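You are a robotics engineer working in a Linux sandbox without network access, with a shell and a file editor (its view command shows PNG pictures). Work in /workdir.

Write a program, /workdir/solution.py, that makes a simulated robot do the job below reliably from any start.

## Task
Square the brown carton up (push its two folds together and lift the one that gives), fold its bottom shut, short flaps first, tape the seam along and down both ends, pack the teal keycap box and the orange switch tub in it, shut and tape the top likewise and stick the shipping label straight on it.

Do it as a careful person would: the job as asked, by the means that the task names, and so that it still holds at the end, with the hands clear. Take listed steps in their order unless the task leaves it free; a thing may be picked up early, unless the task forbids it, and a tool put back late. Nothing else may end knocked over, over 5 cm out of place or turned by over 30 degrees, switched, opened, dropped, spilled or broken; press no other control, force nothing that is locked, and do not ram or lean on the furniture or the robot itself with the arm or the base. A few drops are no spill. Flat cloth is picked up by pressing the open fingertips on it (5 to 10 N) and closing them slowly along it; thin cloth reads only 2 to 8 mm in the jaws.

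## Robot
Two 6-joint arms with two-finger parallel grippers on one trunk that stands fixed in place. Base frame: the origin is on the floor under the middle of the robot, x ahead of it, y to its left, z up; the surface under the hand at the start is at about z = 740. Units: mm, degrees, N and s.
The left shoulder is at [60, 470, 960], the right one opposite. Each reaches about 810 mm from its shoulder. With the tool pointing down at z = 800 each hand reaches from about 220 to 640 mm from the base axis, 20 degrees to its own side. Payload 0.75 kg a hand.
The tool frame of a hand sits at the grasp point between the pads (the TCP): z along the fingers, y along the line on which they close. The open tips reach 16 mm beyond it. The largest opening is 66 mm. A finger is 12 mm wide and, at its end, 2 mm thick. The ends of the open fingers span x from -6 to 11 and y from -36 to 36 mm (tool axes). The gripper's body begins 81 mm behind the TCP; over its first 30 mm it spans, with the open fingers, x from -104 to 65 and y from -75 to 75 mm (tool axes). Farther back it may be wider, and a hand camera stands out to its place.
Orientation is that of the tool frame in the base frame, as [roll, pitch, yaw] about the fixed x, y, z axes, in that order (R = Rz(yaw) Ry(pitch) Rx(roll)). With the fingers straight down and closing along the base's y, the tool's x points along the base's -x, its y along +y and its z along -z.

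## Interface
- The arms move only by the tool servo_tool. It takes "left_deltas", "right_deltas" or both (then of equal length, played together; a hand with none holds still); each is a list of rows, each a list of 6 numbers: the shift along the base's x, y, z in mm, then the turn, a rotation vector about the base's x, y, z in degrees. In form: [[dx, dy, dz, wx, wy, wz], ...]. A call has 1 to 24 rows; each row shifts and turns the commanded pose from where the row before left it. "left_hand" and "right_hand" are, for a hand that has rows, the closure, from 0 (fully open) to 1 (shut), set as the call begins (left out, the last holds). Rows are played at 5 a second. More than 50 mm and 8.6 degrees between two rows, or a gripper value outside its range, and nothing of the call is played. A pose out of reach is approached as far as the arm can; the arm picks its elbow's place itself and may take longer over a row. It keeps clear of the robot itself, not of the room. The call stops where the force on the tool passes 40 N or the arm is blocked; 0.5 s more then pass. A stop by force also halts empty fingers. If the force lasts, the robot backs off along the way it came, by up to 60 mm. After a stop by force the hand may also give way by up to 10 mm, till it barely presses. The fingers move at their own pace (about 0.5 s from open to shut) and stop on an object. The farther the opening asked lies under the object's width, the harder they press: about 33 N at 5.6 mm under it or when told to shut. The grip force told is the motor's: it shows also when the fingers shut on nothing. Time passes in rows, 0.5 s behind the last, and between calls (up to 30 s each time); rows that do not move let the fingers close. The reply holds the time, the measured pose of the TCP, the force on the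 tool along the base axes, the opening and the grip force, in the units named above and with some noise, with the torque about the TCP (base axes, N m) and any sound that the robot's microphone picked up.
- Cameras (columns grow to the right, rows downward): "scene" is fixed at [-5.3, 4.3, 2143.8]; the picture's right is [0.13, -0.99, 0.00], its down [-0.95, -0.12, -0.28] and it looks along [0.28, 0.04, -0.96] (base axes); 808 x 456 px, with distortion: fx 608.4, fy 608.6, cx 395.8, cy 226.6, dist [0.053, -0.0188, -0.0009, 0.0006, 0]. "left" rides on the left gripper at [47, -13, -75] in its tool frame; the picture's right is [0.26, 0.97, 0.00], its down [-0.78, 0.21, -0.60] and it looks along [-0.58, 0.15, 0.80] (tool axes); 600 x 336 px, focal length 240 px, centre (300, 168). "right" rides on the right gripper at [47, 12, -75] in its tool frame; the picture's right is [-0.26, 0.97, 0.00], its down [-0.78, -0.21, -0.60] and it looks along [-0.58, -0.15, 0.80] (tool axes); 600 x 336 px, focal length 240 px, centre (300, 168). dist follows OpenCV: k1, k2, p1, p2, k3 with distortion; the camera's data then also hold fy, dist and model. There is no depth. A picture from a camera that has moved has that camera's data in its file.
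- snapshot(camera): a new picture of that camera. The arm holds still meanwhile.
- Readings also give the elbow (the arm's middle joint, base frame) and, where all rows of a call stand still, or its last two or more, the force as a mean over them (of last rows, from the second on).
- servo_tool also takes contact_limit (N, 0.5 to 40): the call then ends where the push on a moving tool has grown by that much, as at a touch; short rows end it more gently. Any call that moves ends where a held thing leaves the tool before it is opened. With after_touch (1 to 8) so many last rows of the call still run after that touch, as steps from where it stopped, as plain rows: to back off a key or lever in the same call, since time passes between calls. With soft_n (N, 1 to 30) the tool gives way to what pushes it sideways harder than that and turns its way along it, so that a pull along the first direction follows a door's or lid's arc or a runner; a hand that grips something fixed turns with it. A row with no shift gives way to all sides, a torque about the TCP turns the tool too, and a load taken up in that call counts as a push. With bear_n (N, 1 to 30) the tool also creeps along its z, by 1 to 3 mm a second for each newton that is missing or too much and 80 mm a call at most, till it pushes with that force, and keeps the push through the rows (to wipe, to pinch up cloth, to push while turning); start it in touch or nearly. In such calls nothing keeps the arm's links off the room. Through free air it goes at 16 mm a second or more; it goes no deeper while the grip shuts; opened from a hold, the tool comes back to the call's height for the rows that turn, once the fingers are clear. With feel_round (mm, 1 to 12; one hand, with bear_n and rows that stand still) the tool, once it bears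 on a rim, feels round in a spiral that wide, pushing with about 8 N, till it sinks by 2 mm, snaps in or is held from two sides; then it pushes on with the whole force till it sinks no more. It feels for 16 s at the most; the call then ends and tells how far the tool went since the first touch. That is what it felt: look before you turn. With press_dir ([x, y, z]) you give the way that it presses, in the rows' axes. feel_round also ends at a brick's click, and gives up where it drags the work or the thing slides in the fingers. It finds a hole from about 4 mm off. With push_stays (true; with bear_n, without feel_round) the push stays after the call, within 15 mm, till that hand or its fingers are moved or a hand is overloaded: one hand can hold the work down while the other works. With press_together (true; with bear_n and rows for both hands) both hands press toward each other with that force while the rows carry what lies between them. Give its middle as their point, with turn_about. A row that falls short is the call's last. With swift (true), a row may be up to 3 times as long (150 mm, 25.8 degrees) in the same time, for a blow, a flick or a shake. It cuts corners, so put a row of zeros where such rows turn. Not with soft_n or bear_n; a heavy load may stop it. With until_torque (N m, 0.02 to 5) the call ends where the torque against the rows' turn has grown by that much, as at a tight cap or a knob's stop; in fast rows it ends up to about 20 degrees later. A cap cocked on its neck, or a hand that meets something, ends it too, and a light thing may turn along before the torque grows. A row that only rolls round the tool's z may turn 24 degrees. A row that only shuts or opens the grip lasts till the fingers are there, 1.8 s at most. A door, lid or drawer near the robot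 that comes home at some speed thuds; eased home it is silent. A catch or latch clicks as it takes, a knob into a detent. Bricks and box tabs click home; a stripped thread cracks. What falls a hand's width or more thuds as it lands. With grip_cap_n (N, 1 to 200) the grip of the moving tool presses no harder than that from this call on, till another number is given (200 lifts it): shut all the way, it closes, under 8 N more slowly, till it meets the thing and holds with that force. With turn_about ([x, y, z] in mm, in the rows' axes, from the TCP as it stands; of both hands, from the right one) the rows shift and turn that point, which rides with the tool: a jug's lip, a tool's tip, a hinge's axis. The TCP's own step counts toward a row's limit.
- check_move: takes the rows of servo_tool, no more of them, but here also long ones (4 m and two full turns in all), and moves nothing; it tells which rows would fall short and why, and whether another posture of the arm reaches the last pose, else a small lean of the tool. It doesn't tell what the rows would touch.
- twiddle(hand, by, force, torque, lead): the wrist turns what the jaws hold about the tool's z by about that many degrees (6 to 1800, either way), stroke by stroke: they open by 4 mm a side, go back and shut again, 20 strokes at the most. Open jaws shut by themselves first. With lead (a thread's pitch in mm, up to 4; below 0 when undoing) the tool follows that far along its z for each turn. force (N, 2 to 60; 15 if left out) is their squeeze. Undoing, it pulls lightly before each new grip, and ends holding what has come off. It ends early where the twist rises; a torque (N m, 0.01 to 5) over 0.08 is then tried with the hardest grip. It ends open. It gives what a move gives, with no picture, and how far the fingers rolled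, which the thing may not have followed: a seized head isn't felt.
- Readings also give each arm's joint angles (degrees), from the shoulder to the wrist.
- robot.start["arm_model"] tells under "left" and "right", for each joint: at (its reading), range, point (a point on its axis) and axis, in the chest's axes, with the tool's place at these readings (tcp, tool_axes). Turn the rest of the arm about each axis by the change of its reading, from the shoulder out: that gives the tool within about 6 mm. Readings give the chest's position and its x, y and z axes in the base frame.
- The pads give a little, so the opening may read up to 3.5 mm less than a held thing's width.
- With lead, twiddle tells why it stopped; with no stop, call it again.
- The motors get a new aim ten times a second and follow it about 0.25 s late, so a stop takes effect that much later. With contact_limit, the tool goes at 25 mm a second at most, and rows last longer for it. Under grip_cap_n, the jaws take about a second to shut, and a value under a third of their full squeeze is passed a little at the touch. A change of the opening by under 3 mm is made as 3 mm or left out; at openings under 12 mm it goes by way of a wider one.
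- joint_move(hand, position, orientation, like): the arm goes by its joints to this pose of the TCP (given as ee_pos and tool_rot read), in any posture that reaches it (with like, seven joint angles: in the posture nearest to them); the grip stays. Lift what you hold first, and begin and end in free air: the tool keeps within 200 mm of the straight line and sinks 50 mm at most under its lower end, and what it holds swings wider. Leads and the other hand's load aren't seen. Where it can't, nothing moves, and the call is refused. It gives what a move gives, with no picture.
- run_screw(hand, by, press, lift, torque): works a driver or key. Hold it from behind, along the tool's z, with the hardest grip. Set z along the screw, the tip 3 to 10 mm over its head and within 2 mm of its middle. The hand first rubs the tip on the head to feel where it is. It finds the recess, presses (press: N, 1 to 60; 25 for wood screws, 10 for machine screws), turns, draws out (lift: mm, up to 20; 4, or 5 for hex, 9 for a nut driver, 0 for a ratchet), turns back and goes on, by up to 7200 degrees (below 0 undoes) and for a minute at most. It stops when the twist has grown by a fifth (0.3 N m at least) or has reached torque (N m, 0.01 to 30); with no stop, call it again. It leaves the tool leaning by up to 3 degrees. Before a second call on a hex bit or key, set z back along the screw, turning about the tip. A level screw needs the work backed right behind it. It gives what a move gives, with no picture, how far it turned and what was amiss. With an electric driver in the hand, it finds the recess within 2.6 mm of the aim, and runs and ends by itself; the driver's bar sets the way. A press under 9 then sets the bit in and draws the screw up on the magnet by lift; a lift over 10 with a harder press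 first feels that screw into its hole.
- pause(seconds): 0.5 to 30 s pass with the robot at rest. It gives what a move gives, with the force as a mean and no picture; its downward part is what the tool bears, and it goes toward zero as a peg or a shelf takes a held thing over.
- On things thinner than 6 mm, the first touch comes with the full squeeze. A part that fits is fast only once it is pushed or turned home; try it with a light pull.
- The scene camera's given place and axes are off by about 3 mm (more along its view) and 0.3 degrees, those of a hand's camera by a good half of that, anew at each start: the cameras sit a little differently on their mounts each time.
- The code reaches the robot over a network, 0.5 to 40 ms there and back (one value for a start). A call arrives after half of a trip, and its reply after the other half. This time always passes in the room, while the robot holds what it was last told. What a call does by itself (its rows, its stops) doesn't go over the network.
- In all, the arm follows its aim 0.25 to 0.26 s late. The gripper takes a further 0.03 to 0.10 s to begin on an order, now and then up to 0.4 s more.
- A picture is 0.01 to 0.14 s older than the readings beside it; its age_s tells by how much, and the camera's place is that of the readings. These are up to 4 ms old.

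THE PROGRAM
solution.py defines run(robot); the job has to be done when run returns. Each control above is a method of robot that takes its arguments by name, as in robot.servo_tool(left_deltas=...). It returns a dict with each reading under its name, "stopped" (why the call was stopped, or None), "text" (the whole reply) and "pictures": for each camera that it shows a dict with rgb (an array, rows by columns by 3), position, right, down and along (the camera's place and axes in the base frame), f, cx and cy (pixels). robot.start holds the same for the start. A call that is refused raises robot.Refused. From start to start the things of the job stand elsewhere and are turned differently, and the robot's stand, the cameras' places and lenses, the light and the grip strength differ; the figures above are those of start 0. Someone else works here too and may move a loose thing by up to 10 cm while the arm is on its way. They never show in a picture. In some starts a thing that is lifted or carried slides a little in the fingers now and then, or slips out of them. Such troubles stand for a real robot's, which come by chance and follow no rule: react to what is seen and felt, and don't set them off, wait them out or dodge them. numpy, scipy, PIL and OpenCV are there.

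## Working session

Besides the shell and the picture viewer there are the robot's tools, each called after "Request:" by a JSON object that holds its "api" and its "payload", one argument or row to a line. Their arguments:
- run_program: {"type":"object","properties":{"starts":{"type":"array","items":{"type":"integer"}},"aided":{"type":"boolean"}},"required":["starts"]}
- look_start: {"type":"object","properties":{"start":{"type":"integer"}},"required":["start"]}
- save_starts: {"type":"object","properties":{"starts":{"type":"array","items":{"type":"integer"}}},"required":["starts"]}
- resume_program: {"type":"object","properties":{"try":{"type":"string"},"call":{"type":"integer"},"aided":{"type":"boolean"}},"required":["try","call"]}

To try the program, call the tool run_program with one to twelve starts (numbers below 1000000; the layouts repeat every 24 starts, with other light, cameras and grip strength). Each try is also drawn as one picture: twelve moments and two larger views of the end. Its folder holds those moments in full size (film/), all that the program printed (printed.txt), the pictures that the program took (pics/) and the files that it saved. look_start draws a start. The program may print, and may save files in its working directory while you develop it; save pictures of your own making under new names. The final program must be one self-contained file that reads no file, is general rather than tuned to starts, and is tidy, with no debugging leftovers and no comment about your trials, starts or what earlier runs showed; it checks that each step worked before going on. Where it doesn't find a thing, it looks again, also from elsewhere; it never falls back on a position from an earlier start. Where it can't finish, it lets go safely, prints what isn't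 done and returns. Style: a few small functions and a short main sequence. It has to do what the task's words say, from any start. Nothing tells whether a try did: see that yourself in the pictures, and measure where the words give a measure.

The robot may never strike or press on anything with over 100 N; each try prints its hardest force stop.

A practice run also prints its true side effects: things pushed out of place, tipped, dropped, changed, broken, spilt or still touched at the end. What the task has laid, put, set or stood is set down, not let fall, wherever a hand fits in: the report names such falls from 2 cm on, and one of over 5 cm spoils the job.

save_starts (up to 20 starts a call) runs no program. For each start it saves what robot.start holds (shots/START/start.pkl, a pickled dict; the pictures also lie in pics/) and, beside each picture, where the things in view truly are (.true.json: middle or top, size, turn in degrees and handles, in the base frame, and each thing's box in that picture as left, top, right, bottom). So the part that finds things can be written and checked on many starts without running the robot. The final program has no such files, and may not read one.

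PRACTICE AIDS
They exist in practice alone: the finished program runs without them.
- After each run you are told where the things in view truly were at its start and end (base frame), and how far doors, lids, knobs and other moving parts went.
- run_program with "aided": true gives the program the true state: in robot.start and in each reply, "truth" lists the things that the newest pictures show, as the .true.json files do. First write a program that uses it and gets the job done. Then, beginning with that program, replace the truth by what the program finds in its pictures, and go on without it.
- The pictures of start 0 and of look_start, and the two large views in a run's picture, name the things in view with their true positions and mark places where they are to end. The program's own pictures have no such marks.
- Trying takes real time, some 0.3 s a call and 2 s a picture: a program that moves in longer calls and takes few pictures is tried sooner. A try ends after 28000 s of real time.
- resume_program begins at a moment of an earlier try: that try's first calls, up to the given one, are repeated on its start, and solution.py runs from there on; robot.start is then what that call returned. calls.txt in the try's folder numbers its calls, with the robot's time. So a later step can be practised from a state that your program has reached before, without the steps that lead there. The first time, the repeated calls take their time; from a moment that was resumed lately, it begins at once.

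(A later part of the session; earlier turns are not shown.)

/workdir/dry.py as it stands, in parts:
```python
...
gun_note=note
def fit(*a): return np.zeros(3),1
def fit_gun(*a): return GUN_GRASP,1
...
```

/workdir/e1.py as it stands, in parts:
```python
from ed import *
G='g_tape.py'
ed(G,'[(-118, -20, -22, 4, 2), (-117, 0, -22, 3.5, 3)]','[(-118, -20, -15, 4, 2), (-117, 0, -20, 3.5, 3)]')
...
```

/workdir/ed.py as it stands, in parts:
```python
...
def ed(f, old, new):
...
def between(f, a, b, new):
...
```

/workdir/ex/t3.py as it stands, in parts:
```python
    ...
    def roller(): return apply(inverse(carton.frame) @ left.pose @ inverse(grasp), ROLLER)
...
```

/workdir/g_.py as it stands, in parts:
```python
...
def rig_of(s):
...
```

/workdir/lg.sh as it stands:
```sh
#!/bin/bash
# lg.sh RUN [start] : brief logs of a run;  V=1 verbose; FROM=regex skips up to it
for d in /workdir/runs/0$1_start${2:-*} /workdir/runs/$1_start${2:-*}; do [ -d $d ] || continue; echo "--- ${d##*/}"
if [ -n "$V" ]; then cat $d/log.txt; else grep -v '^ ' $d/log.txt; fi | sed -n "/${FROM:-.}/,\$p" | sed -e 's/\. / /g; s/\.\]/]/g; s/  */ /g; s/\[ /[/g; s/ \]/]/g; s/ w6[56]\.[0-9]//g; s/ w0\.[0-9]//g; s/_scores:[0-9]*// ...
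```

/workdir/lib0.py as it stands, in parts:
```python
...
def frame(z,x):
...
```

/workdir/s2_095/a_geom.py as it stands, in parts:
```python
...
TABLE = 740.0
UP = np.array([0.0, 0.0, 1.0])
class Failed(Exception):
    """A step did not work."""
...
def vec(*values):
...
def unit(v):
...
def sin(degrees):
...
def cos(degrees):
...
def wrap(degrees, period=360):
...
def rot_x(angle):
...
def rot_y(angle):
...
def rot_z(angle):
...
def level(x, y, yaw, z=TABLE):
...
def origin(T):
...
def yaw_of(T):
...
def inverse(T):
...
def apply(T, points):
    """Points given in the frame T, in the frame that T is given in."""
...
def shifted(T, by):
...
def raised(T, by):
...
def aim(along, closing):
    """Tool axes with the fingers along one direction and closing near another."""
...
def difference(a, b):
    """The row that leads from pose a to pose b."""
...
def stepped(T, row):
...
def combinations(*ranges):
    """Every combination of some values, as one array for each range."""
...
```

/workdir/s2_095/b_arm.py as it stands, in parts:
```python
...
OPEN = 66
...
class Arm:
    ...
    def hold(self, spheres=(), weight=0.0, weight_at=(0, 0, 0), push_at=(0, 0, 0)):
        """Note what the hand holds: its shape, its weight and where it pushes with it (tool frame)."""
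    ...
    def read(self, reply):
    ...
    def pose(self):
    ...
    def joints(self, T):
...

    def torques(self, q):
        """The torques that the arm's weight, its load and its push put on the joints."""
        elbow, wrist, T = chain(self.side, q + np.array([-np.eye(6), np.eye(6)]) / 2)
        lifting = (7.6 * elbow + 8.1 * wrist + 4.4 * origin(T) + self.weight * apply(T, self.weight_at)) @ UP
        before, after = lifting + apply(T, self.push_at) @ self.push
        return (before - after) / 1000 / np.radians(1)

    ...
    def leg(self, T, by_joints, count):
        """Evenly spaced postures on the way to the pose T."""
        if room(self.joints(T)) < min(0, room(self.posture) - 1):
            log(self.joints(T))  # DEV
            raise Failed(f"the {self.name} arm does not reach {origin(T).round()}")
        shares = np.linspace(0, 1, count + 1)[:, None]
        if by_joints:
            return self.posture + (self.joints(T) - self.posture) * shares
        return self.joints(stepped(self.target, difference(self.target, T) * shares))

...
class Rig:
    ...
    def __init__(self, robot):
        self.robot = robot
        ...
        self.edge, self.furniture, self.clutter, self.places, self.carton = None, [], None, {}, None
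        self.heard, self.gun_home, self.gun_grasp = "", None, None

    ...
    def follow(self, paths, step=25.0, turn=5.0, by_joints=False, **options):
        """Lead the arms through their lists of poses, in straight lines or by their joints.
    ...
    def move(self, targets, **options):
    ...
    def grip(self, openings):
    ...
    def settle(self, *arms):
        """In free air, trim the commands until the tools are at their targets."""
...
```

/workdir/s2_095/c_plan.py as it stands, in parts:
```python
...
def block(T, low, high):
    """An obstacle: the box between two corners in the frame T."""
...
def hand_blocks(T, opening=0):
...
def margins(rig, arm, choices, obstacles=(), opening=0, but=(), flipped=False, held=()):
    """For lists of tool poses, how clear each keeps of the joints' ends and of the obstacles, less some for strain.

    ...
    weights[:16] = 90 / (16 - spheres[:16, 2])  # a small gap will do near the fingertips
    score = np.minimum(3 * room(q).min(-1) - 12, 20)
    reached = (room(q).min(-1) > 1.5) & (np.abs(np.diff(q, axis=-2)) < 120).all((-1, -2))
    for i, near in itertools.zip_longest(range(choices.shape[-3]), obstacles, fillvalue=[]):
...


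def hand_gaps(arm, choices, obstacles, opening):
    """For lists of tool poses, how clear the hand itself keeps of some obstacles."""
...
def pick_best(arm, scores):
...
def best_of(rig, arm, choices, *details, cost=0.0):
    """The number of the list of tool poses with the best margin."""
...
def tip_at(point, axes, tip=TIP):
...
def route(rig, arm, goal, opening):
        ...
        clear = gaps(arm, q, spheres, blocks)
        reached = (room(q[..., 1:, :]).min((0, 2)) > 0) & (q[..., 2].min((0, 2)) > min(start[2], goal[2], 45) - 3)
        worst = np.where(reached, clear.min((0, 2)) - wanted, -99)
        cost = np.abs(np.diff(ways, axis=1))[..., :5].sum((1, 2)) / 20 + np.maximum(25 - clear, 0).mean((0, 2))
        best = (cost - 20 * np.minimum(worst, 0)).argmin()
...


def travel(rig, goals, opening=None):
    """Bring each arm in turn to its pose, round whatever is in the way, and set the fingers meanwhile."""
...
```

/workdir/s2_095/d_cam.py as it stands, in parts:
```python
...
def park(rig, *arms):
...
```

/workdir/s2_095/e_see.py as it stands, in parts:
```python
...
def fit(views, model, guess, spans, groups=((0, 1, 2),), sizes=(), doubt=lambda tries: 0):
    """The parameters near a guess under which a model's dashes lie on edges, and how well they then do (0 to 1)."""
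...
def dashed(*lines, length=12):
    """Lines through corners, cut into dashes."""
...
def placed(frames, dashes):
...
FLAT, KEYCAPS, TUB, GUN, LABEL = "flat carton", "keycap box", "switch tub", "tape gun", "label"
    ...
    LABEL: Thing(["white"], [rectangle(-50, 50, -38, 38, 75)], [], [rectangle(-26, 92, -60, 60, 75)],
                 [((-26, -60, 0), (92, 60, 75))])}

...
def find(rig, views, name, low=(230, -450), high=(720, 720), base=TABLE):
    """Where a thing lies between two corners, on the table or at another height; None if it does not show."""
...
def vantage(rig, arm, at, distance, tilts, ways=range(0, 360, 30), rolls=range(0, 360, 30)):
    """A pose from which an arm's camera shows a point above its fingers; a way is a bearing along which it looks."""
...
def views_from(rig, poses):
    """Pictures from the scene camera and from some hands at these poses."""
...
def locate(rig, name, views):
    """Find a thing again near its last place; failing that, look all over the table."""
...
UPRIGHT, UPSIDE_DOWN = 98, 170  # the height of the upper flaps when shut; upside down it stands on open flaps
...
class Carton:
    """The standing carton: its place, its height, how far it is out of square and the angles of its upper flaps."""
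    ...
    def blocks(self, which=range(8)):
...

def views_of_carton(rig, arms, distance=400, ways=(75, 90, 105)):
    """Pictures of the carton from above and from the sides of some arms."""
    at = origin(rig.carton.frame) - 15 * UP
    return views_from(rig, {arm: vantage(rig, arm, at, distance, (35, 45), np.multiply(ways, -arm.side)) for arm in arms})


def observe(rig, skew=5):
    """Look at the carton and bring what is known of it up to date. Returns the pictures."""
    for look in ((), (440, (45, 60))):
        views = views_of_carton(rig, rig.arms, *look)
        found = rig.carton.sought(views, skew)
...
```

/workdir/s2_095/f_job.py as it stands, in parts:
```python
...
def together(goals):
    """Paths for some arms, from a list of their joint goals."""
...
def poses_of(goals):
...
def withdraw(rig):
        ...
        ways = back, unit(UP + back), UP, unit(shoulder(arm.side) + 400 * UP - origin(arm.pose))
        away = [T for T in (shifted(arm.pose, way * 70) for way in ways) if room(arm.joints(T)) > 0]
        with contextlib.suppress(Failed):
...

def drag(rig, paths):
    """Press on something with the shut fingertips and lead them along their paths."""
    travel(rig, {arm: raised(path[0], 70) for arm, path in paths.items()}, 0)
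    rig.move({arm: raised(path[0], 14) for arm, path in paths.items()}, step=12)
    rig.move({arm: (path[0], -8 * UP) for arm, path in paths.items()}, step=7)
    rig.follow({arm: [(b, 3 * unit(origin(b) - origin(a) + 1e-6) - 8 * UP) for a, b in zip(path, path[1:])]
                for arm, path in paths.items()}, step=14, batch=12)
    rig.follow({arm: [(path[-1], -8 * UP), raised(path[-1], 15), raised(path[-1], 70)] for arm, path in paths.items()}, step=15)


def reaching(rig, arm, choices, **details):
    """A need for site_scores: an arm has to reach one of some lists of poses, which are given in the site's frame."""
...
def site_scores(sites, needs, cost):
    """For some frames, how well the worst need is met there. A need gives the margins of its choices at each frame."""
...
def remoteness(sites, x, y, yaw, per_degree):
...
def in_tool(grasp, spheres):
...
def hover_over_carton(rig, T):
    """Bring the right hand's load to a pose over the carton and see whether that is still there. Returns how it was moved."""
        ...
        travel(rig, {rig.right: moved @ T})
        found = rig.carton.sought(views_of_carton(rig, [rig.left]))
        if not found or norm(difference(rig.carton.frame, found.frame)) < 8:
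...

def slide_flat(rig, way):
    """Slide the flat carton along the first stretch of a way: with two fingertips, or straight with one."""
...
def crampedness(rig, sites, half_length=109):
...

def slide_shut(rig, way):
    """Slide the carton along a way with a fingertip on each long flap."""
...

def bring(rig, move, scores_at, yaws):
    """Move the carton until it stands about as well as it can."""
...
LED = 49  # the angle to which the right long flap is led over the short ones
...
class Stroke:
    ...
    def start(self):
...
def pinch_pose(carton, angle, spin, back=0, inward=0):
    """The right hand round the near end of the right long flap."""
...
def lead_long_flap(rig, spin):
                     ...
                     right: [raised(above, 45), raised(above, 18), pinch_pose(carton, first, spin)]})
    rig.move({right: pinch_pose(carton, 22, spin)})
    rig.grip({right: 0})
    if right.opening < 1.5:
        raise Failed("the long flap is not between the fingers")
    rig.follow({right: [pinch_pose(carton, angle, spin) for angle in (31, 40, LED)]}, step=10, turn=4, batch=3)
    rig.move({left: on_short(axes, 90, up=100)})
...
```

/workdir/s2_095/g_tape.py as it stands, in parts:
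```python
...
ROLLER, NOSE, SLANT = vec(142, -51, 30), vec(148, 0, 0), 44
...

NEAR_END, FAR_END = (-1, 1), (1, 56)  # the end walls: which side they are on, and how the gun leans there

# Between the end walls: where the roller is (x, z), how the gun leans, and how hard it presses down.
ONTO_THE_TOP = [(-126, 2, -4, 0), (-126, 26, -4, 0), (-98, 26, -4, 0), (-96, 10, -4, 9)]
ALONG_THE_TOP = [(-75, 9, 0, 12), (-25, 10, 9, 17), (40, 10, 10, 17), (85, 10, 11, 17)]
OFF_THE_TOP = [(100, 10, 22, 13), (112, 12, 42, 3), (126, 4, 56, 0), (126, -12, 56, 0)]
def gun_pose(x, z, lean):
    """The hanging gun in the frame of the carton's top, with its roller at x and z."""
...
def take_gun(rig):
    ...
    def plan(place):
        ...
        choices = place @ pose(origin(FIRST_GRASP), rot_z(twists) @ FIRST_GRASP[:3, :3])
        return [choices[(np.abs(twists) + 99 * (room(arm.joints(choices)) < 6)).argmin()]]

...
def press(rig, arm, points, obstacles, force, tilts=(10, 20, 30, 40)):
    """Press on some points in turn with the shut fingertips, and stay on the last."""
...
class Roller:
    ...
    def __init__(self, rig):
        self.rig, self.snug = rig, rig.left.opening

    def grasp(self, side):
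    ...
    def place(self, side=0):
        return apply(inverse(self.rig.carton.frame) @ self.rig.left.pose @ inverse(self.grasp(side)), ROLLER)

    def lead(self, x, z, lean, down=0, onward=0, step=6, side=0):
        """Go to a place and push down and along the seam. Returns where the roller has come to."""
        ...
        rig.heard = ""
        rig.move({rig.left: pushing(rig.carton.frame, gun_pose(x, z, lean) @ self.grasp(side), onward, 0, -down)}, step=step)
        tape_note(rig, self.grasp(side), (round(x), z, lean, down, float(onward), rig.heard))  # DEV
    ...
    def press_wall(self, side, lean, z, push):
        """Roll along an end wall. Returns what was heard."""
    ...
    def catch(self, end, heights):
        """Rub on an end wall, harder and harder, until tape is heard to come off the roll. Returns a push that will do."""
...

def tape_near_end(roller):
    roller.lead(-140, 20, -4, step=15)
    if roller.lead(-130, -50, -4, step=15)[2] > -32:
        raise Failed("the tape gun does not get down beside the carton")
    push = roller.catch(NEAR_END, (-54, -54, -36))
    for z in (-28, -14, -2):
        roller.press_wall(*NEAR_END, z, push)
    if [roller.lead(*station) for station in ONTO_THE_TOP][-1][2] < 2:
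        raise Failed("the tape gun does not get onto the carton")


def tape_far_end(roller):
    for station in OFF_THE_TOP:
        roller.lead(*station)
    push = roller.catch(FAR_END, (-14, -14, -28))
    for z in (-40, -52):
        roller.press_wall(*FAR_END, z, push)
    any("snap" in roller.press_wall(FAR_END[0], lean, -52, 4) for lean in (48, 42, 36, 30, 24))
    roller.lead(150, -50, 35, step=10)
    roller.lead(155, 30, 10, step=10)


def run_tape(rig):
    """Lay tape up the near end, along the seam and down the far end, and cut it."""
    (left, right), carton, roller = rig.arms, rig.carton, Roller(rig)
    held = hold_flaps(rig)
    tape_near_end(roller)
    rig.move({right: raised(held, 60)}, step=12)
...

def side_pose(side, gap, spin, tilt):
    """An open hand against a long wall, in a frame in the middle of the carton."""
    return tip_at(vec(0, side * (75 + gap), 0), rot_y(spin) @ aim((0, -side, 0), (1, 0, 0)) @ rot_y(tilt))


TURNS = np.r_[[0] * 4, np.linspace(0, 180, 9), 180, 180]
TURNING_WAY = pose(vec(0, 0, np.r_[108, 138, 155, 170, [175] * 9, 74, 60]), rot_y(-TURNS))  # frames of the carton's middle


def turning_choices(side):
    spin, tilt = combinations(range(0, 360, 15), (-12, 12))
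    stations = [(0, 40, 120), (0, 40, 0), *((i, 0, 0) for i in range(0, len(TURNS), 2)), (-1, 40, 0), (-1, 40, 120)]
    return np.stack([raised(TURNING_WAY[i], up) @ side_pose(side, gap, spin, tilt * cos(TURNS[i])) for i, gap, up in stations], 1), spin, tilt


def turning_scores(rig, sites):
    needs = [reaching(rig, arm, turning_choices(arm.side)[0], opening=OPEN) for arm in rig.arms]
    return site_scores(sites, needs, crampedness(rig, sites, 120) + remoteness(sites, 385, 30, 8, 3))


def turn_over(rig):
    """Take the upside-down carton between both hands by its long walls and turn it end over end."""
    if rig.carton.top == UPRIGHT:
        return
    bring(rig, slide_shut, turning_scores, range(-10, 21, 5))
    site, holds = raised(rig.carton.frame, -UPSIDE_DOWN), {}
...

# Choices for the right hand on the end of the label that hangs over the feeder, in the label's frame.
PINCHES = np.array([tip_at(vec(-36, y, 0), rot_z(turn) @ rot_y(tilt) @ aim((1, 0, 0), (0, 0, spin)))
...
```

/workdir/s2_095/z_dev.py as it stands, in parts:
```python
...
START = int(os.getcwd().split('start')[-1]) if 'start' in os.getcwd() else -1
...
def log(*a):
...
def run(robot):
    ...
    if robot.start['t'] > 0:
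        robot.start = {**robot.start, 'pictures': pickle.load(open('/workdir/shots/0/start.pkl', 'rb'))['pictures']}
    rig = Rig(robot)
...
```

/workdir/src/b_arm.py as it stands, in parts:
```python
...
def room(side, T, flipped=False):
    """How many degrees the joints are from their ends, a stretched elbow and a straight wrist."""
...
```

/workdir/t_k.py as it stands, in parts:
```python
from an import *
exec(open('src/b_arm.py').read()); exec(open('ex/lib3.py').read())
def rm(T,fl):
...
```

```bash
cd /workdir; cat > /tmp/e.py <<'E'
import sys; sys.path.insert(0,'/workdir')
from ed import *
# joint room by the readings
ed('b_arm.py','''    def torques(self, q):''','''    def room(self, posture):
        return room(posture - self.offsets)

    def torques(self, q):''')
ed('b_arm.py','if room(self.joints(T)) < min(0, room(self.posture) - 1):','if self.room(self.joints(T)) < min(0, room(self.aim) - 1):')
ed('b_arm.py','self.heard, self.gun_home, self.gun_grasp = "", None, None','self.heard, self.gun_home, self.gun_grasp, self.label_hold = "", None, None, None')
ed('c_plan.py','score = np.minimum(3 * room(q).min(-1) - 12, 20)','score = np.minimum(3 * arm.room(q).min(-1) - 12, 20)')
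ed('c_plan.py','reached = (room(q).min(-1) > 1.5)','reached = (score > -7.5)')
ed('c_plan.py','reached = (room(q[..., 1:, :]).min((0, 2)) > 0) & (q[..., 2].min((0, 2)) > min(start[2], goal[2], 45) - 3)',
 '''reached = arm.room(q[..., 1:, :]).min((0, 2)) > min(3, arm.room(np.array([start, goal])).min() - 1)
        reached &= q[..., 2].min((0, 2)) > min(start[2], goal[2], 45) - 3''')
ed('c_plan.py','np.abs(np.diff(ways, axis=1))[..., :5].sum((1, 2)) / 20','np.abs(np.diff(ways, axis=1)).sum(1) @ vec(1, 1, 1, 1, 1, .3) / 20')
ed('f_job.py','if room(arm.joints(T)) > 0]','if arm.room(arm.joints(T)) > 2]')
ed('g_tape.py','(room(arm.joints(choices)) < 6)','(arm.room(arm.joints(choices)) < 6)')
ed('e_see.py','''    """Pictures of the carton from above and from the sides of some arms."""
    at = origin(rig.carton.frame) - 15 * UP
    return views_from(rig, {arm: vantage(rig, arm, at, distance, (35, 45), np.multiply(ways, -arm.side)) for arm in arms})''',
'''    """Pictures of the carton from above and from the sides of the hands that are empty."""
    at, arms = origin(rig.carton.frame) - 15 * UP, [arm for arm in rig.arms if not len(arm.held)]
    return views_from(rig, {arm: vantage(rig, arm, at, distance, (35, 45), np.multiply(ways, -arm.side)) for arm in arms})''')
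ed('e_see.py','def views_of_carton(rig, arms, distance','def views_of_carton(rig, distance')
ed('e_see.py','views_of_carton(rig, rig.arms, *look)','views_of_carton(rig, *look)')
ed('f_job.py','views_of_carton(rig, [rig.left])','views_of_carton(rig)')
ed('e_see.py','[((-26, -60, 0), (92, 60, 75))])}','[((-26, -60, 0), (92, 60, 75)), ((-50, -38, 72), (-26, 38, 75))])}')
# sliding between the hands
between('f_job.py','def slide_shut(','def bring(','''def side_pose(side, gap, spin, tilt):
    """An open hand against a long wall, in a frame in the middle of the carton."""
    return tip_at(vec(0, side * (75 + gap), 0), rot_y(spin) @ aim((0, -side, 0), (1, 0, 0)) @ rot_y(tilt))


def slide_shut(rig, way):
    """Slide the shut carton along a way between both open hands."""
    spins, tilts = combinations(np.add.outer((0, 180), range(-45, 46, 15)), (25, 40, 55))

    def holds(arm, i, gap=0, up=0):
        return raised(way[i], up - 36) @ side_pose(arm.side, gap + 3 + 6 * sin(tilts), spins, arm.side * np.sign(cos(spins)) * tilts)

    stations = (0, 22, 80), (0, 22), (0,), (len(way) // 2,), (-1,), (-1, 18), (-1, 22, 80)
    best = {arm: best_of(rig, arm, np.stack([holds(arm, *at) for at in stations], 1), (), OPEN) for arm in rig.arms}

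    def both(i, gap=0, up=0, push=0):
        return {arm: (holds(arm, i, gap, up)[best[arm]], -arm.side * push * way[i][:3, 1]) for arm in rig.arms}

    travel(rig, poses_of(both(0, 22, 80)), OPEN)
    rig.follow(together([both(0, 22), both(0, 8)]), step=15)
    rig.follow(together([both(0), *(both(i, push=7) for i in range(len(way))), both(-1, 6)]), step=8, turn=3, batch=12)
    rig.follow(together([both(-1, 18), both(-1, 22, 80)]), step=15)


''')
between('g_tape.py','def side_pose(','TURNS = ','')
between('f_job.py','def drag(','def reaching(','')
ed('f_job.py','''def slide_flat(''','''def drag(rig, paths):
    """Press on something with the shut fingertips and lead them along their paths."""
    travel(rig, {arm: raised(path[0], 70) for arm, path in paths.items()}, 0)
    rig.move({arm: raised(path[0], 14) for arm, path in paths.items()}, step=12)
    rig.move({arm: (path[0], -8 * UP) for arm, path in paths.items()}, step=7)
    rig.follow({arm: [(b, 3 * unit(origin(b) - origin(a) + 1e-6) - 8 * UP) for a, b in zip(path, path[1:])]
                for arm, path in paths.items()}, step=14, batch=12)
    rig.follow({arm: [(path[-1], -8 * UP), raised(path[-1], 15), raised(path[-1], 70)] for arm, path in paths.items()}, step=15)


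def slide_flat(''')
# the pinch on the long flap bears on the short one
ed('f_job.py','''    rig.move({right: pinch_pose(carton, 22, spin)})
''','''    rig.move({right: (pinch_pose(carton, 22, spin), -5 * UP)})
''')
ed('f_job.py','[pinch_pose(carton, angle, spin) for angle in (31, 40, LED)]}','[(pinch_pose(carton, angle, spin), -down * UP) for angle, down in ((31, 6), (40, 4), (LED, 0))]}')
# roller
ed('g_tape.py','(-98, 26, -4, 0), (-96, 10, -4, 9)]','(-94, 26, -4, 0), (-92, 10, -4, 9)]')
ed('g_tape.py','self.rig, self.snug = rig, rig.left.opening','self.rig, self.snug, self.shift = rig, rig.left.opening, 0')
ed('g_tape.py','inverse(self.grasp(side)), ROLLER)','inverse(self.grasp(side)), ROLLER) - (self.shift, 0, 0)')
ed('g_tape.py','gun_pose(x, z, lean) @ self.grasp(side), onward','gun_pose(x + self.shift, z, lean) @ self.grasp(side), onward')
between('g_tape.py','def tape_near_end(','def run_tape(','''def tape_near_end(roller):
    roller.lead(-140, 20, -4, step=15)
    if roller.lead(-130, -LEG, -4, step=15)[2] > 15 - LEG:
        raise Failed("the tape gun does not get down beside the carton")
    push = roller.catch(NEAR_END, (-LEG, -LEG, 18 - LEG))
    for z in (-LEG, -28, -14):
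        roller.press_wall(*NEAR_END, z, push)
    roller.shift = np.clip(roller.place(-1)[0] + 119, 0, 12)
    roller.press_wall(*NEAR_END, -2, push)
    if [roller.lead(*station) for station in ONTO_THE_TOP][-1][2] < 5:
        raise Failed("the tape gun does not get onto the carton")


def tape_far_end(roller):
    for station in OFF_THE_TOP:
        roller.lead(*station)
    push = roller.catch(FAR_END, (-14, -14, -28))
    for z in (-38, -2 - LEG):
        roller.press_wall(*FAR_END, z, push)
    for lean in (44, 36, 30, 24):
        if "snap" in roller.press_wall(FAR_END[0], lean, -2 - LEG, 4) and lean < 40:
            break
    roller.lead(150, -LEG, 35, step=10)
    roller.lead(155, 30, 10, step=10)


''')
ed('g_tape.py','''how the gun leans there
''','''how the gun leans there
LEG = 46  # how far the roller goes down them
''')
# label
between('g_tape.py','# Choices for the right hand on the end of the label',None,'''HELD_END = vec(-36, 0, 0)  # in the label's frame; this end hangs over the feeder's edge
LABEL_OUTLINE = dashed(vec((-25, 50, 50, -25), (-38, -38, 38, 38), 0))
LABEL_GOALS = pose((0, 26, 0), rot_z(vec(0, 180)))  # on one long flap, as the leaflet shows it


def pinches(tilt):
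    """Choices for the right hand on the label's end. Once off the feeder, the label lies as it would with no tilt."""
    return np.array([tip_at(HELD_END + (0, y, 0), rot_z(turn) @ rot_y(tilt) @ aim((1, 0, 0), (0, 0, spin)))
                     for y, turns in ((0, (-20, 0, 20)), (-22, (20, 35, 50))) for turn in turns for spin in (1, -1)])


def peeling_choices(rig):
    """For each pinch and some tilts: the hand before the label, on it and with it."""
    on = np.stack([pinches(tilt) for tilt in (25, 30, 35)], 1)
    return raised(rig.places[LABEL], 75) @ np.stack([on @ pose((0, 0, -45)), on, shifted(on, (-32, 0, 80))], 2)


def laying_pose(hold, pitch, angle, up=0, back=0):
    """The hand that holds the label's end at some pitch while the other end lies in its place."""
    return shifted(tip_at(HELD_END, rot_y(pitch), HELD_END) @ hold, (86 - 86 * cos(angle) - back, 0, 86 * sin(angle) + up))


LAYINGS = list(itertools.product(LABEL_GOALS, (30, 38, 46)))


def laying_margins(rig, tops, holds):
    """For some places of the parcel's top and some holds on the label, the margins of each goal and pitch."""
    choices = np.stack([np.stack([goal @ laying_pose(holds, pitch, *at) for at in ((50, 35), (10,), (10, 50, 60))], 1)
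                        for goal, pitch in LAYINGS], 1)
    above = hand_gaps(rig.right, choices, [PARCEL], 14)
    return np.minimum(margins(rig, rig.right, tops[:, None, None, None] @ choices, opening=14), 4 * above)


def peeling_margins(rig, tops):
    choices = peeling_choices(rig)
    beside = hand_gaps(rig.right, inverse(tops)[:, None, None, None] @ choices, [PARCEL], 14)
    return np.minimum(margins(rig, rig.right, choices, opening=14, but=[LABEL]), beside - 6)


def pinch_margins(rig, tops):
    return np.minimum(peeling_margins(rig, tops).max(2), laying_margins(rig, tops, pinches(0)).max(2))


def labelling_scores(rig, sites):
    here = raised(rig.carton.frame, -UPRIGHT)
    return site_scores(sites, [lambda sites: pinch_margins(rig, raised(sites, UPRIGHT))],
                       crampedness(rig, sites) + remoteness(sites, *origin(here)[:2], yaw_of(here), 2))


def take_label(rig):
    """Peel the label off its feeder."""
    arm, at, top = rig.right, origin(raised(rig.places[LABEL], 75)), rig.carton.frame[None]
    locate(rig, LABEL, views_from(rig, {arm: vantage(rig, arm, at, 230, (0, 15, 30))}))
    pinch = pick_best(arm, pinch_margins(rig, top)[0])
    before, pinching, peeled = peeling_choices(rig)[pinch, peeling_margins(rig, top)[0, pinch].argmax()]
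    travel(rig, {arm: raised(before, 40)}, 22)
    rig.move({arm: before})
    rig.settle(arm)
    rig.move({arm: pinching}, step=6)
    rig.settle(arm)
    rig.grip({arm: 0})
    rig.label_hold = pinches(0)[pinch]
    arm.hold(in_tool(rig.label_hold, [(x, 0, -10, 35) for x in (0, 30)]))
    rig.move({arm: peeled}, step=6, batch=4)


def measure_label(rig):
    """Where the hand is on the label, which sags and may have turned in the fingers."""
    (left, right), hold = rig.arms, rig.label_hold
    label = right.pose @ inverse(hold)
    views = views_from(rig, {left: vantage(rig, left, origin(label), 260, (25, 35, 45), range(-150, -89, 15))})

    def slips(p):
        return tip_at(HELD_END + vec(p[..., 0], p[..., 1], 0), rot_y(p[..., 2]) @ rot_x(p[..., 3]) @ rot_z(p[..., 4]), HELD_END)

    fits = [fit(views, lambda p: (placed(label @ slips(p), LABEL_OUTLINE), None), (0, 0, sag, 0, 0), (6, 6, 10, 10, 12), [range(5)])
            for sag in (0, 10, 25)]
    best, quality = max(fits, key=lambda found: found[1])
    log('label in hand', best, round(quality, 2))  # DEV
    if quality < 0.2:
        rig.label_hold = None
        right.hold()
        raise Failed("the label does not show in the fingers")
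    rig.label_hold = inverse(slips(best * (1, 1, 0, 1, 1))) @ hold
    return best[2]


def lay_label(rig):
    """Lay the label down from its free end, pin it with the other hand and let go."""
    left, right = rig.arms
    goal, pitch = LAYINGS[pick_best(right, laying_margins(rig, rig.carton.frame[None], rig.label_hold[None])[0, 0])]

    def laying(*at):
        return rig.carton.frame @ goal @ laying_pose(rig.label_hold, pitch, *at)

    hover_over_carton(rig, laying(50, 35))
    touching = pitch + np.clip(measure_label(rig), 0, 20)
    rig.move({right: laying(touching, 14)})
    rig.settle(right)
    rig.follow({right: [laying(angle, 0, back) for angle, back in zip(np.linspace(touching, 10, 4), range(4))]}, step=5, batch=4)
    held, away = right.target, [laying(10, 0, 40), laying(10, 50, 60)]
    rig.label_hold = None
    right.hold()
    press(rig, left, [apply(rig.carton.frame @ goal, (28, 0, 0))], rig.carton.blocks(range(4)) + hand_blocks(held), 8)
    rig.grip({right: 12})
    rig.move({right: away[0]}, step=5)
    rig.move({right: away[1]})
    rig.move({left: raised(left.target, 40)})


def label_on_carton(rig):
    """The label's pose on the carton's top; None if it is not there."""
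    views, at = observe(rig), origin(rig.carton.frame)
    return find(rig, views, LABEL, at[:2] - 80, at[:2] + 80, at[2] - 77)


def rub_label(rig, label):
    spots = [(0, 0), (-38, 0), (-38, 26), (0, 26), (38, 26), (38, 0), (38, -26), (0, -26), (-38, -26)]
    park(rig, rig.right)
    press(rig, rig.left, [apply(label, (x, y, 77)) for x, y in spots], rig.carton.blocks(range(4)), 8)
    rig.move({rig.left: raised(rig.left.target, 60)})


def stick_label(rig):
    if rig.label_hold is None and label_on_carton(rig) is None:
        bring(rig, slide_shut, labelling_scores, range(0, 49, 8))
        take_label(rig)
    if rig.label_hold is not None:
        lay_label(rig)
    label = label_on_carton(rig)
    if label is None:
        raise Failed("the label is not on the carton")
    rub_label(rig, label)
    skew = wrap(yaw_of(label) - yaw_of(rig.carton.frame), 180)
    log('label', origin(inverse(rig.carton.frame) @ label).round(), round(skew, 1))  # DEV
    if abs(skew) > 6:
        print("Not done as asked: the label sits askew.")
''')
ed('g_tape.py','HELD_END = vec(-36','PARCEL = block(np.eye(4), (-109, -79, -UPRIGHT), (109, 79, 0))\nHELD_END = vec(-36')
E
python3 /tmp/e.py; sed -i 's/D.lab=not getattr(D,.lab.,0); return None if D.lab else np.eye(4)/D.lab=not getattr(D,"lab",0); return None if D.lab else raised(rig.carton.frame@LABEL_GOALS[0],-77)/; s/^def fit(\*a): return np.zeros(3),1/def fit(v,m,g,*a): return np.array(g,float)*0,1/' dry.py; sed -i 's/rig.__dict__.update(d\[.rig.\])/rig.__dict__.update(d["rig"])/' s2/z_dev.py; ./dr.sh
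```

```text
start 0 edge 198.0;folding [380 50] 26 [16] score 10;taping [392 35] 48 [11, 12] score 9;turning [368 35] 5 [14, 14] score 9;folding [380 50] 26 [15] score 10;taping [368 35] 48 [12, 15] score 9;labelling [356 35] 40 [14] score 9;calls 440 cpu 41 take_label/r/label:-69
start 1 edge 194.0;folding [380 50] 26 [16] score 10;taping [356 35] 48 [17, 16] score 8;turning [380 35] 5 [14, 11] score 10;folding [380 50] 26 [15] score 10;taping [356 50] 52 [12, 10] score 8;labelling [356 50] 52 [18] score 10;calls 434 cpu 36 drag/r/furn1:2 take_label/r/label:-72
start 2 edge 294.0;plan stand_up:1433 l -2;folding [394 50] 26 [12] score 9;taping [394 35] 44 [18, 17] score 9;turning [394 35] 10 [14, 15] score 10;folding [394 50] 26 [13] score 9;taping [394 35] 44 [17, 17] score 9;labelling [394 35] 40 [13] score 10;calls 445 cpu 18 take_label/r/label:-69
start 3 edge 250.0;folding [374 50] 26 [16] score 10;taping [398 35] 44 [18, 17] score 9;turning [386 35] 10 [14, 15] score 10;folding [374 50] 26 [15] score 10;taping [398 35] 44 [17, 17] score 9;labelling [362 80] 40 [10] score 8;calls 443 cpu 30 take_label/r/label:-67
start 4 edge 306.0;folding [406 65] 26 [13] score 9;taping [406 35] 44 [18, 16] score 9;turning [406 35] 10 [14, 15] score 9;folding [406 65] 26 [11] score 9;plan carry:1177 r -5;plan carry:1177 r -3;taping [406 35] 44 [17, 17] score 9;labelling [406 35] 44 [11] score 10;calls 448 cpu 16 take_label/r/label:-67
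start 5 edge 198.0;folding [356 50] 26 [16] score 9;taping [368 35] 48 [18, 15] score 9;turning [356 20] 5 [14, 14] score 9;folding [356 50] 26 [15] score 9;taping [368 35] 48 [12, 15] score 9;labelling [332 80] 40 [12] score 8;calls 460 cpu 36 take_label/r/label:-72
start 6 edge 198.0;folding [356 50] 26 [16] score 9;taping [368 35] 48 [18, 15] score 9;turning [368 35] 5 [14, 14] score 9;folding [356 50] 26 [15] score 9;taping [368 35] 48 [12, 15] score 9;labelling [332 125] 48 [10] score 6;calls 464 cpu 41 drag/r/furn1:3 take_label/r/label:-67
start 8 edge 250.0;plan stand_up:1433 l 1;folding [374 50] 26 [16] score 10;taping [398 35] 44 [18, 17] score 9;turning [386 35] 10 [14, 15] score 10;folding [374 50] 26 [15] score 10;taping [398 35] 44 [17, 17] score 9;labelling [410 35] 48 [11] score 9;calls 467 cpu 37 take_label/r/label:-68
start 13 edge 194.0;plan carry:1177 l -16;plan stand_up:1433 l -4;folding [380 50] 26 [16] score 10;taping [356 50] 44 [18, 18] score 8;turning [332 140] -10 [4, 2] score -3;plan turn_over:2038 r 2;folding [380 50] 26 [15] score 10;taping [380 80] 44 [12, 18] score 8;plan slide_shut:1488 r -59;TROUBLE tape_seam the right hand cannot get to where it is needed #342 [('bring', 1507), ('slide_shut', 1488)];calls 342 cpu 35 set_down/l/furn1:-3 set_down/l/flat carton:-11 carry/r/flat carton:2 wedge_open/l/furn1:2 stand_up/l/furn0:1 stand_up/l/tape gun:0 turn_over/r/label:1
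start 17 edge 250.0;folding [374 50] 26 [16] score 10;taping [398 35] 44 [18, 17] score 9;turning [398 50] 15 [14, 11] score 9;folding [374 50] 26 [15] score 10;taping [398 35] 44 [10, 17] score 9;labelling [398 35] 44 [-1] score -1;plan take_label:2135 r -1;calls 449 cpu 28 take_label/r/label:-72
start 21 edge 198.0;plan carry:1177 l 3;folding [380 50] 26 [16] score 10;taping [380 35] 48 [18, 14] score 9;turning [356 50] -5 [14, 14] score 8;folding [380 50] 26 [15] score 10;taping [368 35] 48 [12, 15] score 9;labelling [368 35] 48 [15] score 10;calls 444 cpu 38 set_down/l/flat carton:-11 carry/r/flat carton:2 wedge_open/l/tape gun:-1 take_label/r/label:-72;
```

```bash
cd /workdir; cat > t_x.py <<'E'
exec(open('g_.py').read().rsplit("if __name__",1)[0])
for s in (13,17,21,6,3):
    rig=rig_of(s); L=rig.places[LABEL]; print(s,origin(L).round(),yaw_of(L).round(),[ (origin(T).round(),h.round()) for T,h in rig.furniture[1:2]])
rig=rig_of(13); rig.carton=Carton(level(380,50,26),UPRIGHT); way=stepped(rig.carton.frame, difference(rig.carton.frame, level(380,80,44,TABLE+98)) * np.linspace(0, 1, 6)[:, None])
spins, tilts = combinations(np.add.outer((0, 180), range(-45, 46, 15)), (25, 40, 55,65)); arm=rig.right
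for x in (-60,-30,0,30):
  for dz in (36,24):
    def holds(arm, i, gap=0, up=0): return raised(way[i], up - dz) @ pose((x,0,0)) @ side_pose(arm.side, gap + 3 + 6 * sin(tilts), spins, arm.side * np.sign(cos(spins)) * tilts)
    st=(0, 22, 80), (0, 22), (0,), (len(way) // 2,), (-1,), (-1, 18), (-1, 22, 80)
    m=margins(rig,arm,np.stack([holds(arm,*a) for a in st],1),(),OPEN); i=m.argmax(); print(x,dz,m.max().round(),spins[i],tilts[i],[margins(rig,arm,holds(arm,*a)[i][None,None],(),OPEN).round()[0] for a in st])
E
python3 t_x.py
```

```text
13 [ 425. -119.  740.] 14.0 [(array([-62.,   0., 418.]), array([238., 900., 418.]))]
17 [600.  93. 740.] 35.0 [(array([-62.,   0., 418.]), array([238., 900., 418.]))]
21 [ 496. -121.  740.] -17.0 [(array([-62.,   0., 418.]), array([238., 900., 418.]))]
6 [554.  66. 740.] -12.0 [(array([-62.,   0., 418.]), array([238., 900., 418.]))]
3 [603.  18. 740.] -20.0 [(array([-62.,   0., 418.]), array([238., 900., 418.]))]
-60 36 -6.0 180 65 [np.float64(18.0), np.float64(-6.0), np.float64(18.0), np.float64(18.0), np.float64(18.0), np.float64(-6.0), np.float64(18.0)]
-60 24 18.0 0 65 [np.float64(18.0), np.float64(18.0), np.float64(18.0), np.float64(18.0), np.float64(18.0), np.float64(18.0), np.float64(18.0)]
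-30 36 -7.0 180 65 [np.float64(18.0), np.float64(-6.0), np.float64(18.0), np.float64(18.0), np.float64(17.0), np.float64(17.0), np.float64(18.0)]
-30 24 17.0 180 65 [np.float64(18.0), np.float64(18.0), np.float64(18.0), np.float64(18.0), np.float64(18.0), np.float64(18.0), np.float64(18.0)]
0 36 -48.0 165 65 [np.float64(18.0), np.float64(-48.0), np.float64(-7.0), np.float64(11.0), np.float64(15.0), np.float64(5.0), np.float64(18.0)]
0 24 1.0 165 65 [np.float64(18.0), np.float64(1.0), np.float64(18.0), np.float64(18.0), np.float64(18.0), np.float64(18.0), np.float64(18.0)]
30 36 -40.0 165 65 [np.float64(18.0), np.float64(-40.0), np.float64(-3.0), np.float64(15.0), np.float64(5.0), np.float64(4.0), np.float64(9.0)]
30 24 -7.0 165 65 [np.float64(18.0), np.float64(1.0), np.float64(18.0), np.float64(18.0), np.float64(7.0), np.float64(7.0), np.float64(-6.0)]
```

```bash
cd /workdir; cat > /tmp/e.py <<'E'
import sys; sys.path.insert(0,'/workdir')
from ed import *
ed('f_job.py','range(-45, 46, 15)), (25, 40, 55))','range(-45, 46, 15)), (25, 40, 52, 63))')
ed('f_job.py','''        return raised(way[i], up - 36) @ side_pose(arm.side, gap + 3 + 6 * sin(tilts), spins, arm.side * np.sign(cos(spins)) * tilts)
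''','''        against = side_pose(arm.side, gap + 3 + 6 * sin(tilts), spins, arm.side * np.sign(cos(spins)) * tilts)
        return way[i] @ shifted(against, vec(0, 0, up - 22 - 33 * np.abs(sin(spins))))
''')
ed('f_job.py','(0, 22, 80), (0, 22), (0,), (len(way) // 2,), (-1,), (-1, 18), (-1, 22, 80)','(0, 18, 80), (0, 18), (0,), (len(way) // 2,), (-1,), (-1, 18), (-1, 18, 80)')
ed('f_job.py','poses_of(both(0, 22, 80))','poses_of(both(0, 18, 80))')
ed('f_job.py','[both(0, 22), both(0, 8)]','[both(0, 18), both(0, 8)]')
ed('f_job.py','[both(-1, 18), both(-1, 22, 80)]','[both(-1, 18), both(-1, 18, 80)]')
E
python3 /tmp/e.py; python3 dry.py 13 | tail -n 8 | cut -c1-200; ./mk.sh; grep -h "STAGE" runs/095_start[245]/log.txt | awk '{printf "%s %s; ", $3,$5}'
```

```text
    site folding_scores:1721 [380.  50.] 26 margins [15] score 10 here 10
    site taping_scores:1785 [380.  80.] 44 margins [12, 18] score 8 here -1004
    plan slide_shut:1489 r -28
    site taping_scores:1785 [380.  80.] 44 margins [12, 18] score 8 here 8
    site labelling_scores:2128 [380.  80.] 44 margins [18] score 10 here 10
    label in hand [0. 0. 0. 0. 0.] 1
    label [  0.  26. -77.] 0.0
    calls 460 cpu 44 set_down/l/furn1:-3 set_down/l/flat carton:-11 carry/r/flat carton:2 wedge_open/l/furn1:2 stand_up/l/furn0:1 stand_up/l/tape gun:0 turn_over/r/label:1 take_label/r/label:-72
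survey 69; clear_table 115; square_up 199; stand_up 215; fold_flaps 284; measured 321; pinned 354; tape_seam 387; turn_over 416; fill 490; fold_flaps 596; measured 657; measured 737; measured 807; measured 891; pinned 922; survey 69; clear_table 108; square_up 202; stand_up 218; fold_flaps 288; measured 327; pinned 359; tape_seam 392; turn_over 421; fill 499; fold_flaps 617; survey 69; clear_table 114; square_up 197; stand_up 214; fold_flaps 304; measured 344; pinned 377; tape_seam 411; turn_over 452; fill 546; fold_flaps 616; measured 691; pinned 724; tape_seam 760; 
```

```bash
cd /workdir; cat > /tmp/e.py <<'E'
import sys; sys.path.insert(0,'/workdir')
from ed import *
ed('f_job.py','spins, tilts = combinations(np.add.outer((0, 180), range(-45, 46, 15)), (25, 40, 52, 63))','xs, spins, tilts = combinations((0, -40, 40), np.add.outer((0, 180), range(-45, 46, 15)), (25, 40, 52, 63))')
ed('f_job.py','vec(0, 0, up - 22 - 33','vec(xs, 0, up - 22 - 33')
ed('f_job.py','for at in stations], 1), (), OPEN) for arm in rig.arms}','for at in stations], 1), (), OPEN, cost=np.abs(xs) / 5)\n            for arm in rig.arms}')
E
python3 /tmp/e.py; python3 dry.py 13 | grep "plan" | cut -c1-200; ./mk.sh
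```

```text
    plan carry:1177 l -16
    plan stand_up:1433 l -4
    plan turn_over:2040 r 2
```

Request:
{"api": "resume_program", "payload": {
  "try": "095_start4",
  "call": 499,
  "aided": true
}}

```text
start 4: the program ran to its end; ended at 1465 s after 423 calls; force stops 0; side effects: none; picture: runs/096_start4/film.png
truly, at the start (base frame, mm): teal keycap box middle [411.0, -232.0, 756.0], turned -144.0 degrees; brown carton inside top [414.0, 258.0, 818.0], turned -54.0 degrees; orange switch tub middle [457.0, -50.0, 771.0], turned 177.0 degrees; shipping label middle [634.0, -122.0, 815.0], turned -101.0 degrees; brown carton left bottom flap middle [363.0, 259.0, 748.0], turned to 0.0 degrees (shut 90.0, open 0.0); brown carton left wall middle [428.0, 306.0, 748.0], turned to 2.0 degrees (shut 90.0, open 0.0); brown carton front bottom flap middle [378.0, 232.0, 742.0], turned to 0.0 degrees (shut 90.0, open 0.0); brown carton left top flap middle [493.0, 353.0, 748.0], turned to 0.0 degrees (shut 90.0, open 0.0); brown carton front top flap middle [513.0, 331.0, 742.0], turned to 0.0 degrees (shut 90.0, open 0.0); brown carton back bottom flap middle [466.0, 111.0, 751.0], turned to 0.0 degrees (shut 90.0, open 0.0); brown carton back wall middle [534.0, 160.0, 751.0], turned to 178.0 degrees (shut 90.0, open 0.0); brown carton back top flap middle [602.0, 209.0, 751.0], turned to 0.0 degrees (shut 90.0, open 0.0); blue tape gun middle [504.0, 537.0, 769.0], turned 11.0 degrees
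truly, at the end (base frame, mm): brown carton middle [366.0, 104.0, 787.0], turned 41.0 degrees; shipping label middle [634.0, -122.0, 815.0], turned -101.0 degrees; brown carton left top flap middle [367.0, 3.0, 829.0], turned to 90.0 degrees (shut 90.0, open 0.0); brown carton front top flap middle [392.0, 76.0, 833.0], turned to 90.3 degrees (shut 90.0, open 0.0); brown carton right top flap middle [470.0, 93.0, 829.0], turned to 90.0 degrees (shut 90.0, open 0.0); brown carton back top flap middle [445.0, 20.0, 833.0], turned to 90.3 degrees (shut 90.0, open 0.0); brown carton left wall middle [338.0, -23.0, 787.0], turned to 88.9 degrees (shut 90.0, open 0.0); brown carton right wall middle [499.0, 118.0, 787.0], turned to 88.9 degrees (shut 90.0, open 0.0); brown carton back wall middle [470.0, -9.0, 787.0], turned to 91.1 degrees (shut 90.0, open 0.0)
truly, parts that move: brown carton left bottom flap turns from 90 (shut) to 0 (open) degrees: 0 at the start, 0 to 110.2 on the way, 89.7 at the end; brown carton left wall turns from 90 (shut) to 0 (open) degrees: 2 at the start, 2 to 93.3 on the way, 88.9 at the end; brown carton front bottom flap turns from 90 (shut) to 0 (open) degrees: 0 at the start, -3.8 to 90.3 on the way, 89.9 at the end; brown carton left top flap turns from 90 (shut) to 0 (open) degrees: 0 at the start, 0 to 105.3 on the way, 90 at the end; brown carton front top flap turns from 90 (shut) to 0 (open) degrees: 0 at the start, -80.3 to 90.3 on the way, 90.3 at the end; brown carton back bottom flap turns from 90 (shut) to 0 (open) degrees: 0 at the start, -0.7 to 90.3 on the way, 89.9 at the end; brown carton back wall turns from 90 (shut) to 0 (open) degrees: 178 at the start, 86.7 to 178 on the way, 91.1 at the end; brown carton back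 top flap turns from 90 (shut) to 0 (open) degrees: 0 at the start, -76.3 to 90.3 on the way, 90.3 at the end
the tape does not catch on the carton: trying again
the tape does not catch on the carton: trying again
the carton does not go where it is needed: trying again
```

```bash
cd /workdir; cat > rl.sh <<'E'
#!/bin/bash
# rl.sh RUN START [sed range] : roller lines, short
grep "^ roller" /workdir/runs/$(printf %03d $((10#$1)))_start$2/log.txt | sed 's/\. / /g; s/\.\]/]/g; s/  */ /g; s/\[ /[/g; s/ roller //; s/, / /g; s/\.0//g' | sed -n "${3:-1,\$}p"
E
chmod +x rl.sh; W=150 ./lg.sh 96 | grep -v MOVED | head -40; ./rl.sh 96 4 1,22; V=1 ./lg.sh 96 4 | grep -A6 "lead_long_flap" | grep "lead_long\|press_fl\|crease" | sed -E 's/lead_long_flap://; s/ [bfrl]w=[0-9]*//g; s/ .bf=[0-9]*//g' | cut -c1-150 | sed -n 5,22p
```

```text
--- 096_start4
resumed /workdir/runs/095_start4/state_793.80.pkl 793.8
plan tuck_short_flaps:1700 l -6
carton #515 P0 q0.37 [408 39 13 -2 57 -37 56 -39] 
site folding [406 50] 26 [14] score 9 here 4
carton #527 P3 q0.35 [408 49 25 -3 57 -37 55 -39] 
site folding [406 50] 26 [14] score 9 here 9
carton #543 P6 q0.32 [406 51 26 -2 56 -15 54 -13] 
site folding [406 50] 26 [14] score 9 here 9
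carton #579 P9 q0.36 [413 51 22 2 87 53 84 45] 
== fold_flaps call 580 t 923 cpu 15 grip 20.7 MB 540
site taping [406 35] 44 [17, 17] score 9 here -1005
carton #592 P12 q0.35 [436 70 44 -1 91 52 86 43] 
site taping [406 35] 44 [17, 17] score 9 here 2
carton #604 P15 q0.35 [435 70 44 -4 92 52 86 43] 
site taping [406 35] 44 [17, 17] score 9 here 6
find tape gun m0.55 q0.37 [521 549] 17 err [0.6 2.5] -0.5
gun q0.48 [-0.3 2.1 -2.3 -0.3 -4.8 0.5] true [5 -1.3 -0.1] roller err [-1.4 -3.8 2.6]
== measured call 631 t 1018 cpu 25 grip 20.7 MB 769
carton #639 P24 q0.23 [432 69 44 3 90 90 90 90] true [436 68 45 -1 90 90 90 90]
== pinned call 663 t 1070 cpu 29 grip 20.7 MB 860
TROUBLE tape_seam the tape does not catch on the carton #682 [('tape_far_end', 1954), ('catch', 1935)]
carton #700 P27 q0.28 [434 63 43 0 84 63 81 42] true [433 62 43 -1 90 90 90 90]
site taping [406 35] 44 [17, 17] score 9 here 3
carton #712 P30 q0.26 [433 66 44 -1 83 65 82 41] true [432 65 44 -1 90 90 90 90]
site taping [406 35] 44 [17, 17] score 9 here 6
find tape gun m0.56 q0.38 [529 556] 17 err [0.5 2] -0.4
gun q0.46 [0.6 1.9 -2.6 0.8 -5.1 -0.1] true [5.1 -1.7 -0.6] roller err [-2.3 -1.4 2.8]
== measured call 739 t 1211 cpu 39 grip 20.8 MB 870
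carton #749 P39 q0.22 [413 86 43 -1 90 90 90 90] true [432 66 44 -1 nan 90 90 90]
TROUBLE tape_seam the tape does not catch on the carton #766 [('tape_near_end', 1942), ('catch', 1935)]
carton #785 P42 q0.31 [427 49 42 -1 83 60 85 34] true [425 48 41 -1 90 90 90 90]
site folding [406 50] 26 [14] score 9 here -1007
carton #797 P45 q0.27 [426 49 41 -3 83 65 84 27] true [425 48 41 -1 90 90 90 90]
site folding [406 50] 26 [14] score 9 here -1007
carton #809 P48 q0.27 [426 49 42 0 83 64 81 26] true [425 48 41 -1 90 90 90 90]
site folding [406 50] 26 [14] score 9 here -1007
carton #821 P51 q0.27 [426 49 41 -1 84 66 81 26] true [425 48 41 -1 90 90 90 90]
site folding [406 50] 26 [14] score 9 here -1007
carton #833 P54 q0.27 [427 49 41 -2 84 64 81 27] true [425 48 41 -1 90 90 90 90]
(-140 20 -4 0 0 '') [-139 4 15] -4 T[-141 0 14]-4 w21.9
(-130 -46 -4 0 0 '') [-130 4 -51] -4 T[-133 1 -53]-4 w21.9
(-124 -46 1 0 4 '') [-113 2 -51] 0 T[-118 -1 -53]1 w21.9
(-113 -46 1 0 4 '') [-111 3 -52] 1 T[-118 -2 -54]2 w22.1
(-111 -28 1 0 4 '') [-111 4 -34] 2 T[-117 -3 -36]3 w22.2
(-111 -46 1 0 5 ' rip') [-115 2 -51] 4 T[-118 -7 -53]4 w22.9
(-115 -46 1 0 5.5 ' snap rip') [-115 2 -51] 2 T[-119 -4 -54]3 w23.6
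(-115 -28 1 0 5.5 ' snap rip') [-116 2 -36] 1 T[-119 -6 -38]2 w24
(-116 -14 1 0 5.5 ' rip') [-116 2 -19] 1 T[-118 -5 -21]1 w24.4
(-119 -2 1 0 5.5 '') [-116 2 -6] 1 T[-118 -5 -8]1 w24.8
(-126 2 -4 0 0 '') [-123 3 -2] -4 T[-127 -0 -8]-4 w21.9
(-126 26 -4 0 0 '') [-122 4 19] -4 T[-127 1 13]-3 w21.9
(-94 26 -4 0 0 '') [-93 5 20] -4 T[-97 2 15]-3 w21.9
(-92 10 -4 9 0 ' rip') [-92 -1 12] -4 T[-93 3 8]-4 w21.9
(-75 9 0 12 1 ' rip') [-71 -2 12] 0 T[-72 -1 7]-1 w21.9
(-25 10 9 17 1 ' rip rip') [-23 -3 11] 9 T[-27 1 8]9 w21.9
(40 10 10 17 1 ' rip rip') [44 1 11] 10 T[40 5 7]10 w21.9
(85 10 11 17 1 ' rip') [90 0 11] 10 T[85 2 8]11 w21.9
(100 10 22 13 0 ' rip') [98 1 10] 22 T[91 5 7]22 w21.9
(112 12 42 3 0 '') [116 3 7] 42 T[107 7 8]43 w21.9
(126 4 56 0 0 '') [130 2 -1] 56 T[123 4 0]56 w21.9
(126 -12 56 0 0 ' rip') [130 2 -13] 56 T[123 3 -12]57 w21.9
 #547 1656 l[454 89 862] e[3 3 1] F[1 0 4] r[377 -46 873] e[-1 0 2] F[1 1 2] w55.5 C361,118,26 btf=-12 ftf=-13 ltf=54 rtf=68
 #548 1656 l[451 87 844] e[2 3 2] F[1 0 5] r[378 -49 856] e[-2 2 3] F[0 2 4] w55.7 C361,118,26 btf=-12 ftf=-13 ltf=68 rtf=91
 #549 1658 r[377 -43 852] e[2 -3 0] F[-1 -7 4] w55.5 C361,118,26 btf=-8 ftf=-13 ltf=90 rtf=94
 #550 1659 r[375 -42 850] e[-1 -1 -1] F[-1 -4 3] w2.8 C361,116,25 btf=18 ftf=-13 ltf=79 rtf=95
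 #551 1662 r[373 -40 849] e[1 -5 2] F[-1 -5 2] w2.8 C361,116,25 btf=27 ftf=-13 ltf=80 rtf=95
 #552 1662 r[372 -38 847] e[0 -3 1] F[-1 -6 2] w2.9 C361,116,25 btf=35 ftf=-13 ltf=82 rtf=95
 #553 1662 r[372 -36 846] e[-1 -1 -1] F[-2 -8 2] w3.1 C361,116,25 btf=43 ftf=-13 ltf=84 rtf=95
 #554 1663 l[448 86 946] e[0 1 -2] F[0 0 -3] C360,117,26 btf=43 ftf=-13 ltf=84 rtf=88
 plan press_flat:1669 l 19
 route press_flat:1670 l 4 16
 #555 press_flat:1670 l[370 204 932] e[-1 -1 -1] F[0 -1 2] C360,117,26 btf=43 ftf=-13 ltf=84 rtf=88
 #556 press_flat:1671 l[372 204 883] e[0 1 -1] F[0 0 3] C360,117,26 btf=43 ftf=-13 ltf=84 rtf=88
 #557 press_flat:1672 l[386 175 890] e[0 2 -2] F[-7 6 -1] C360,117,26 btf=43 ltf=84 rtf=88
 #558 press_flat:1672 l[403 159 890] e[6 8 1] F[-7 10 3] w64.8 C373,111,23 btf=44 ftf=5 ltf=84 rtf=88
```

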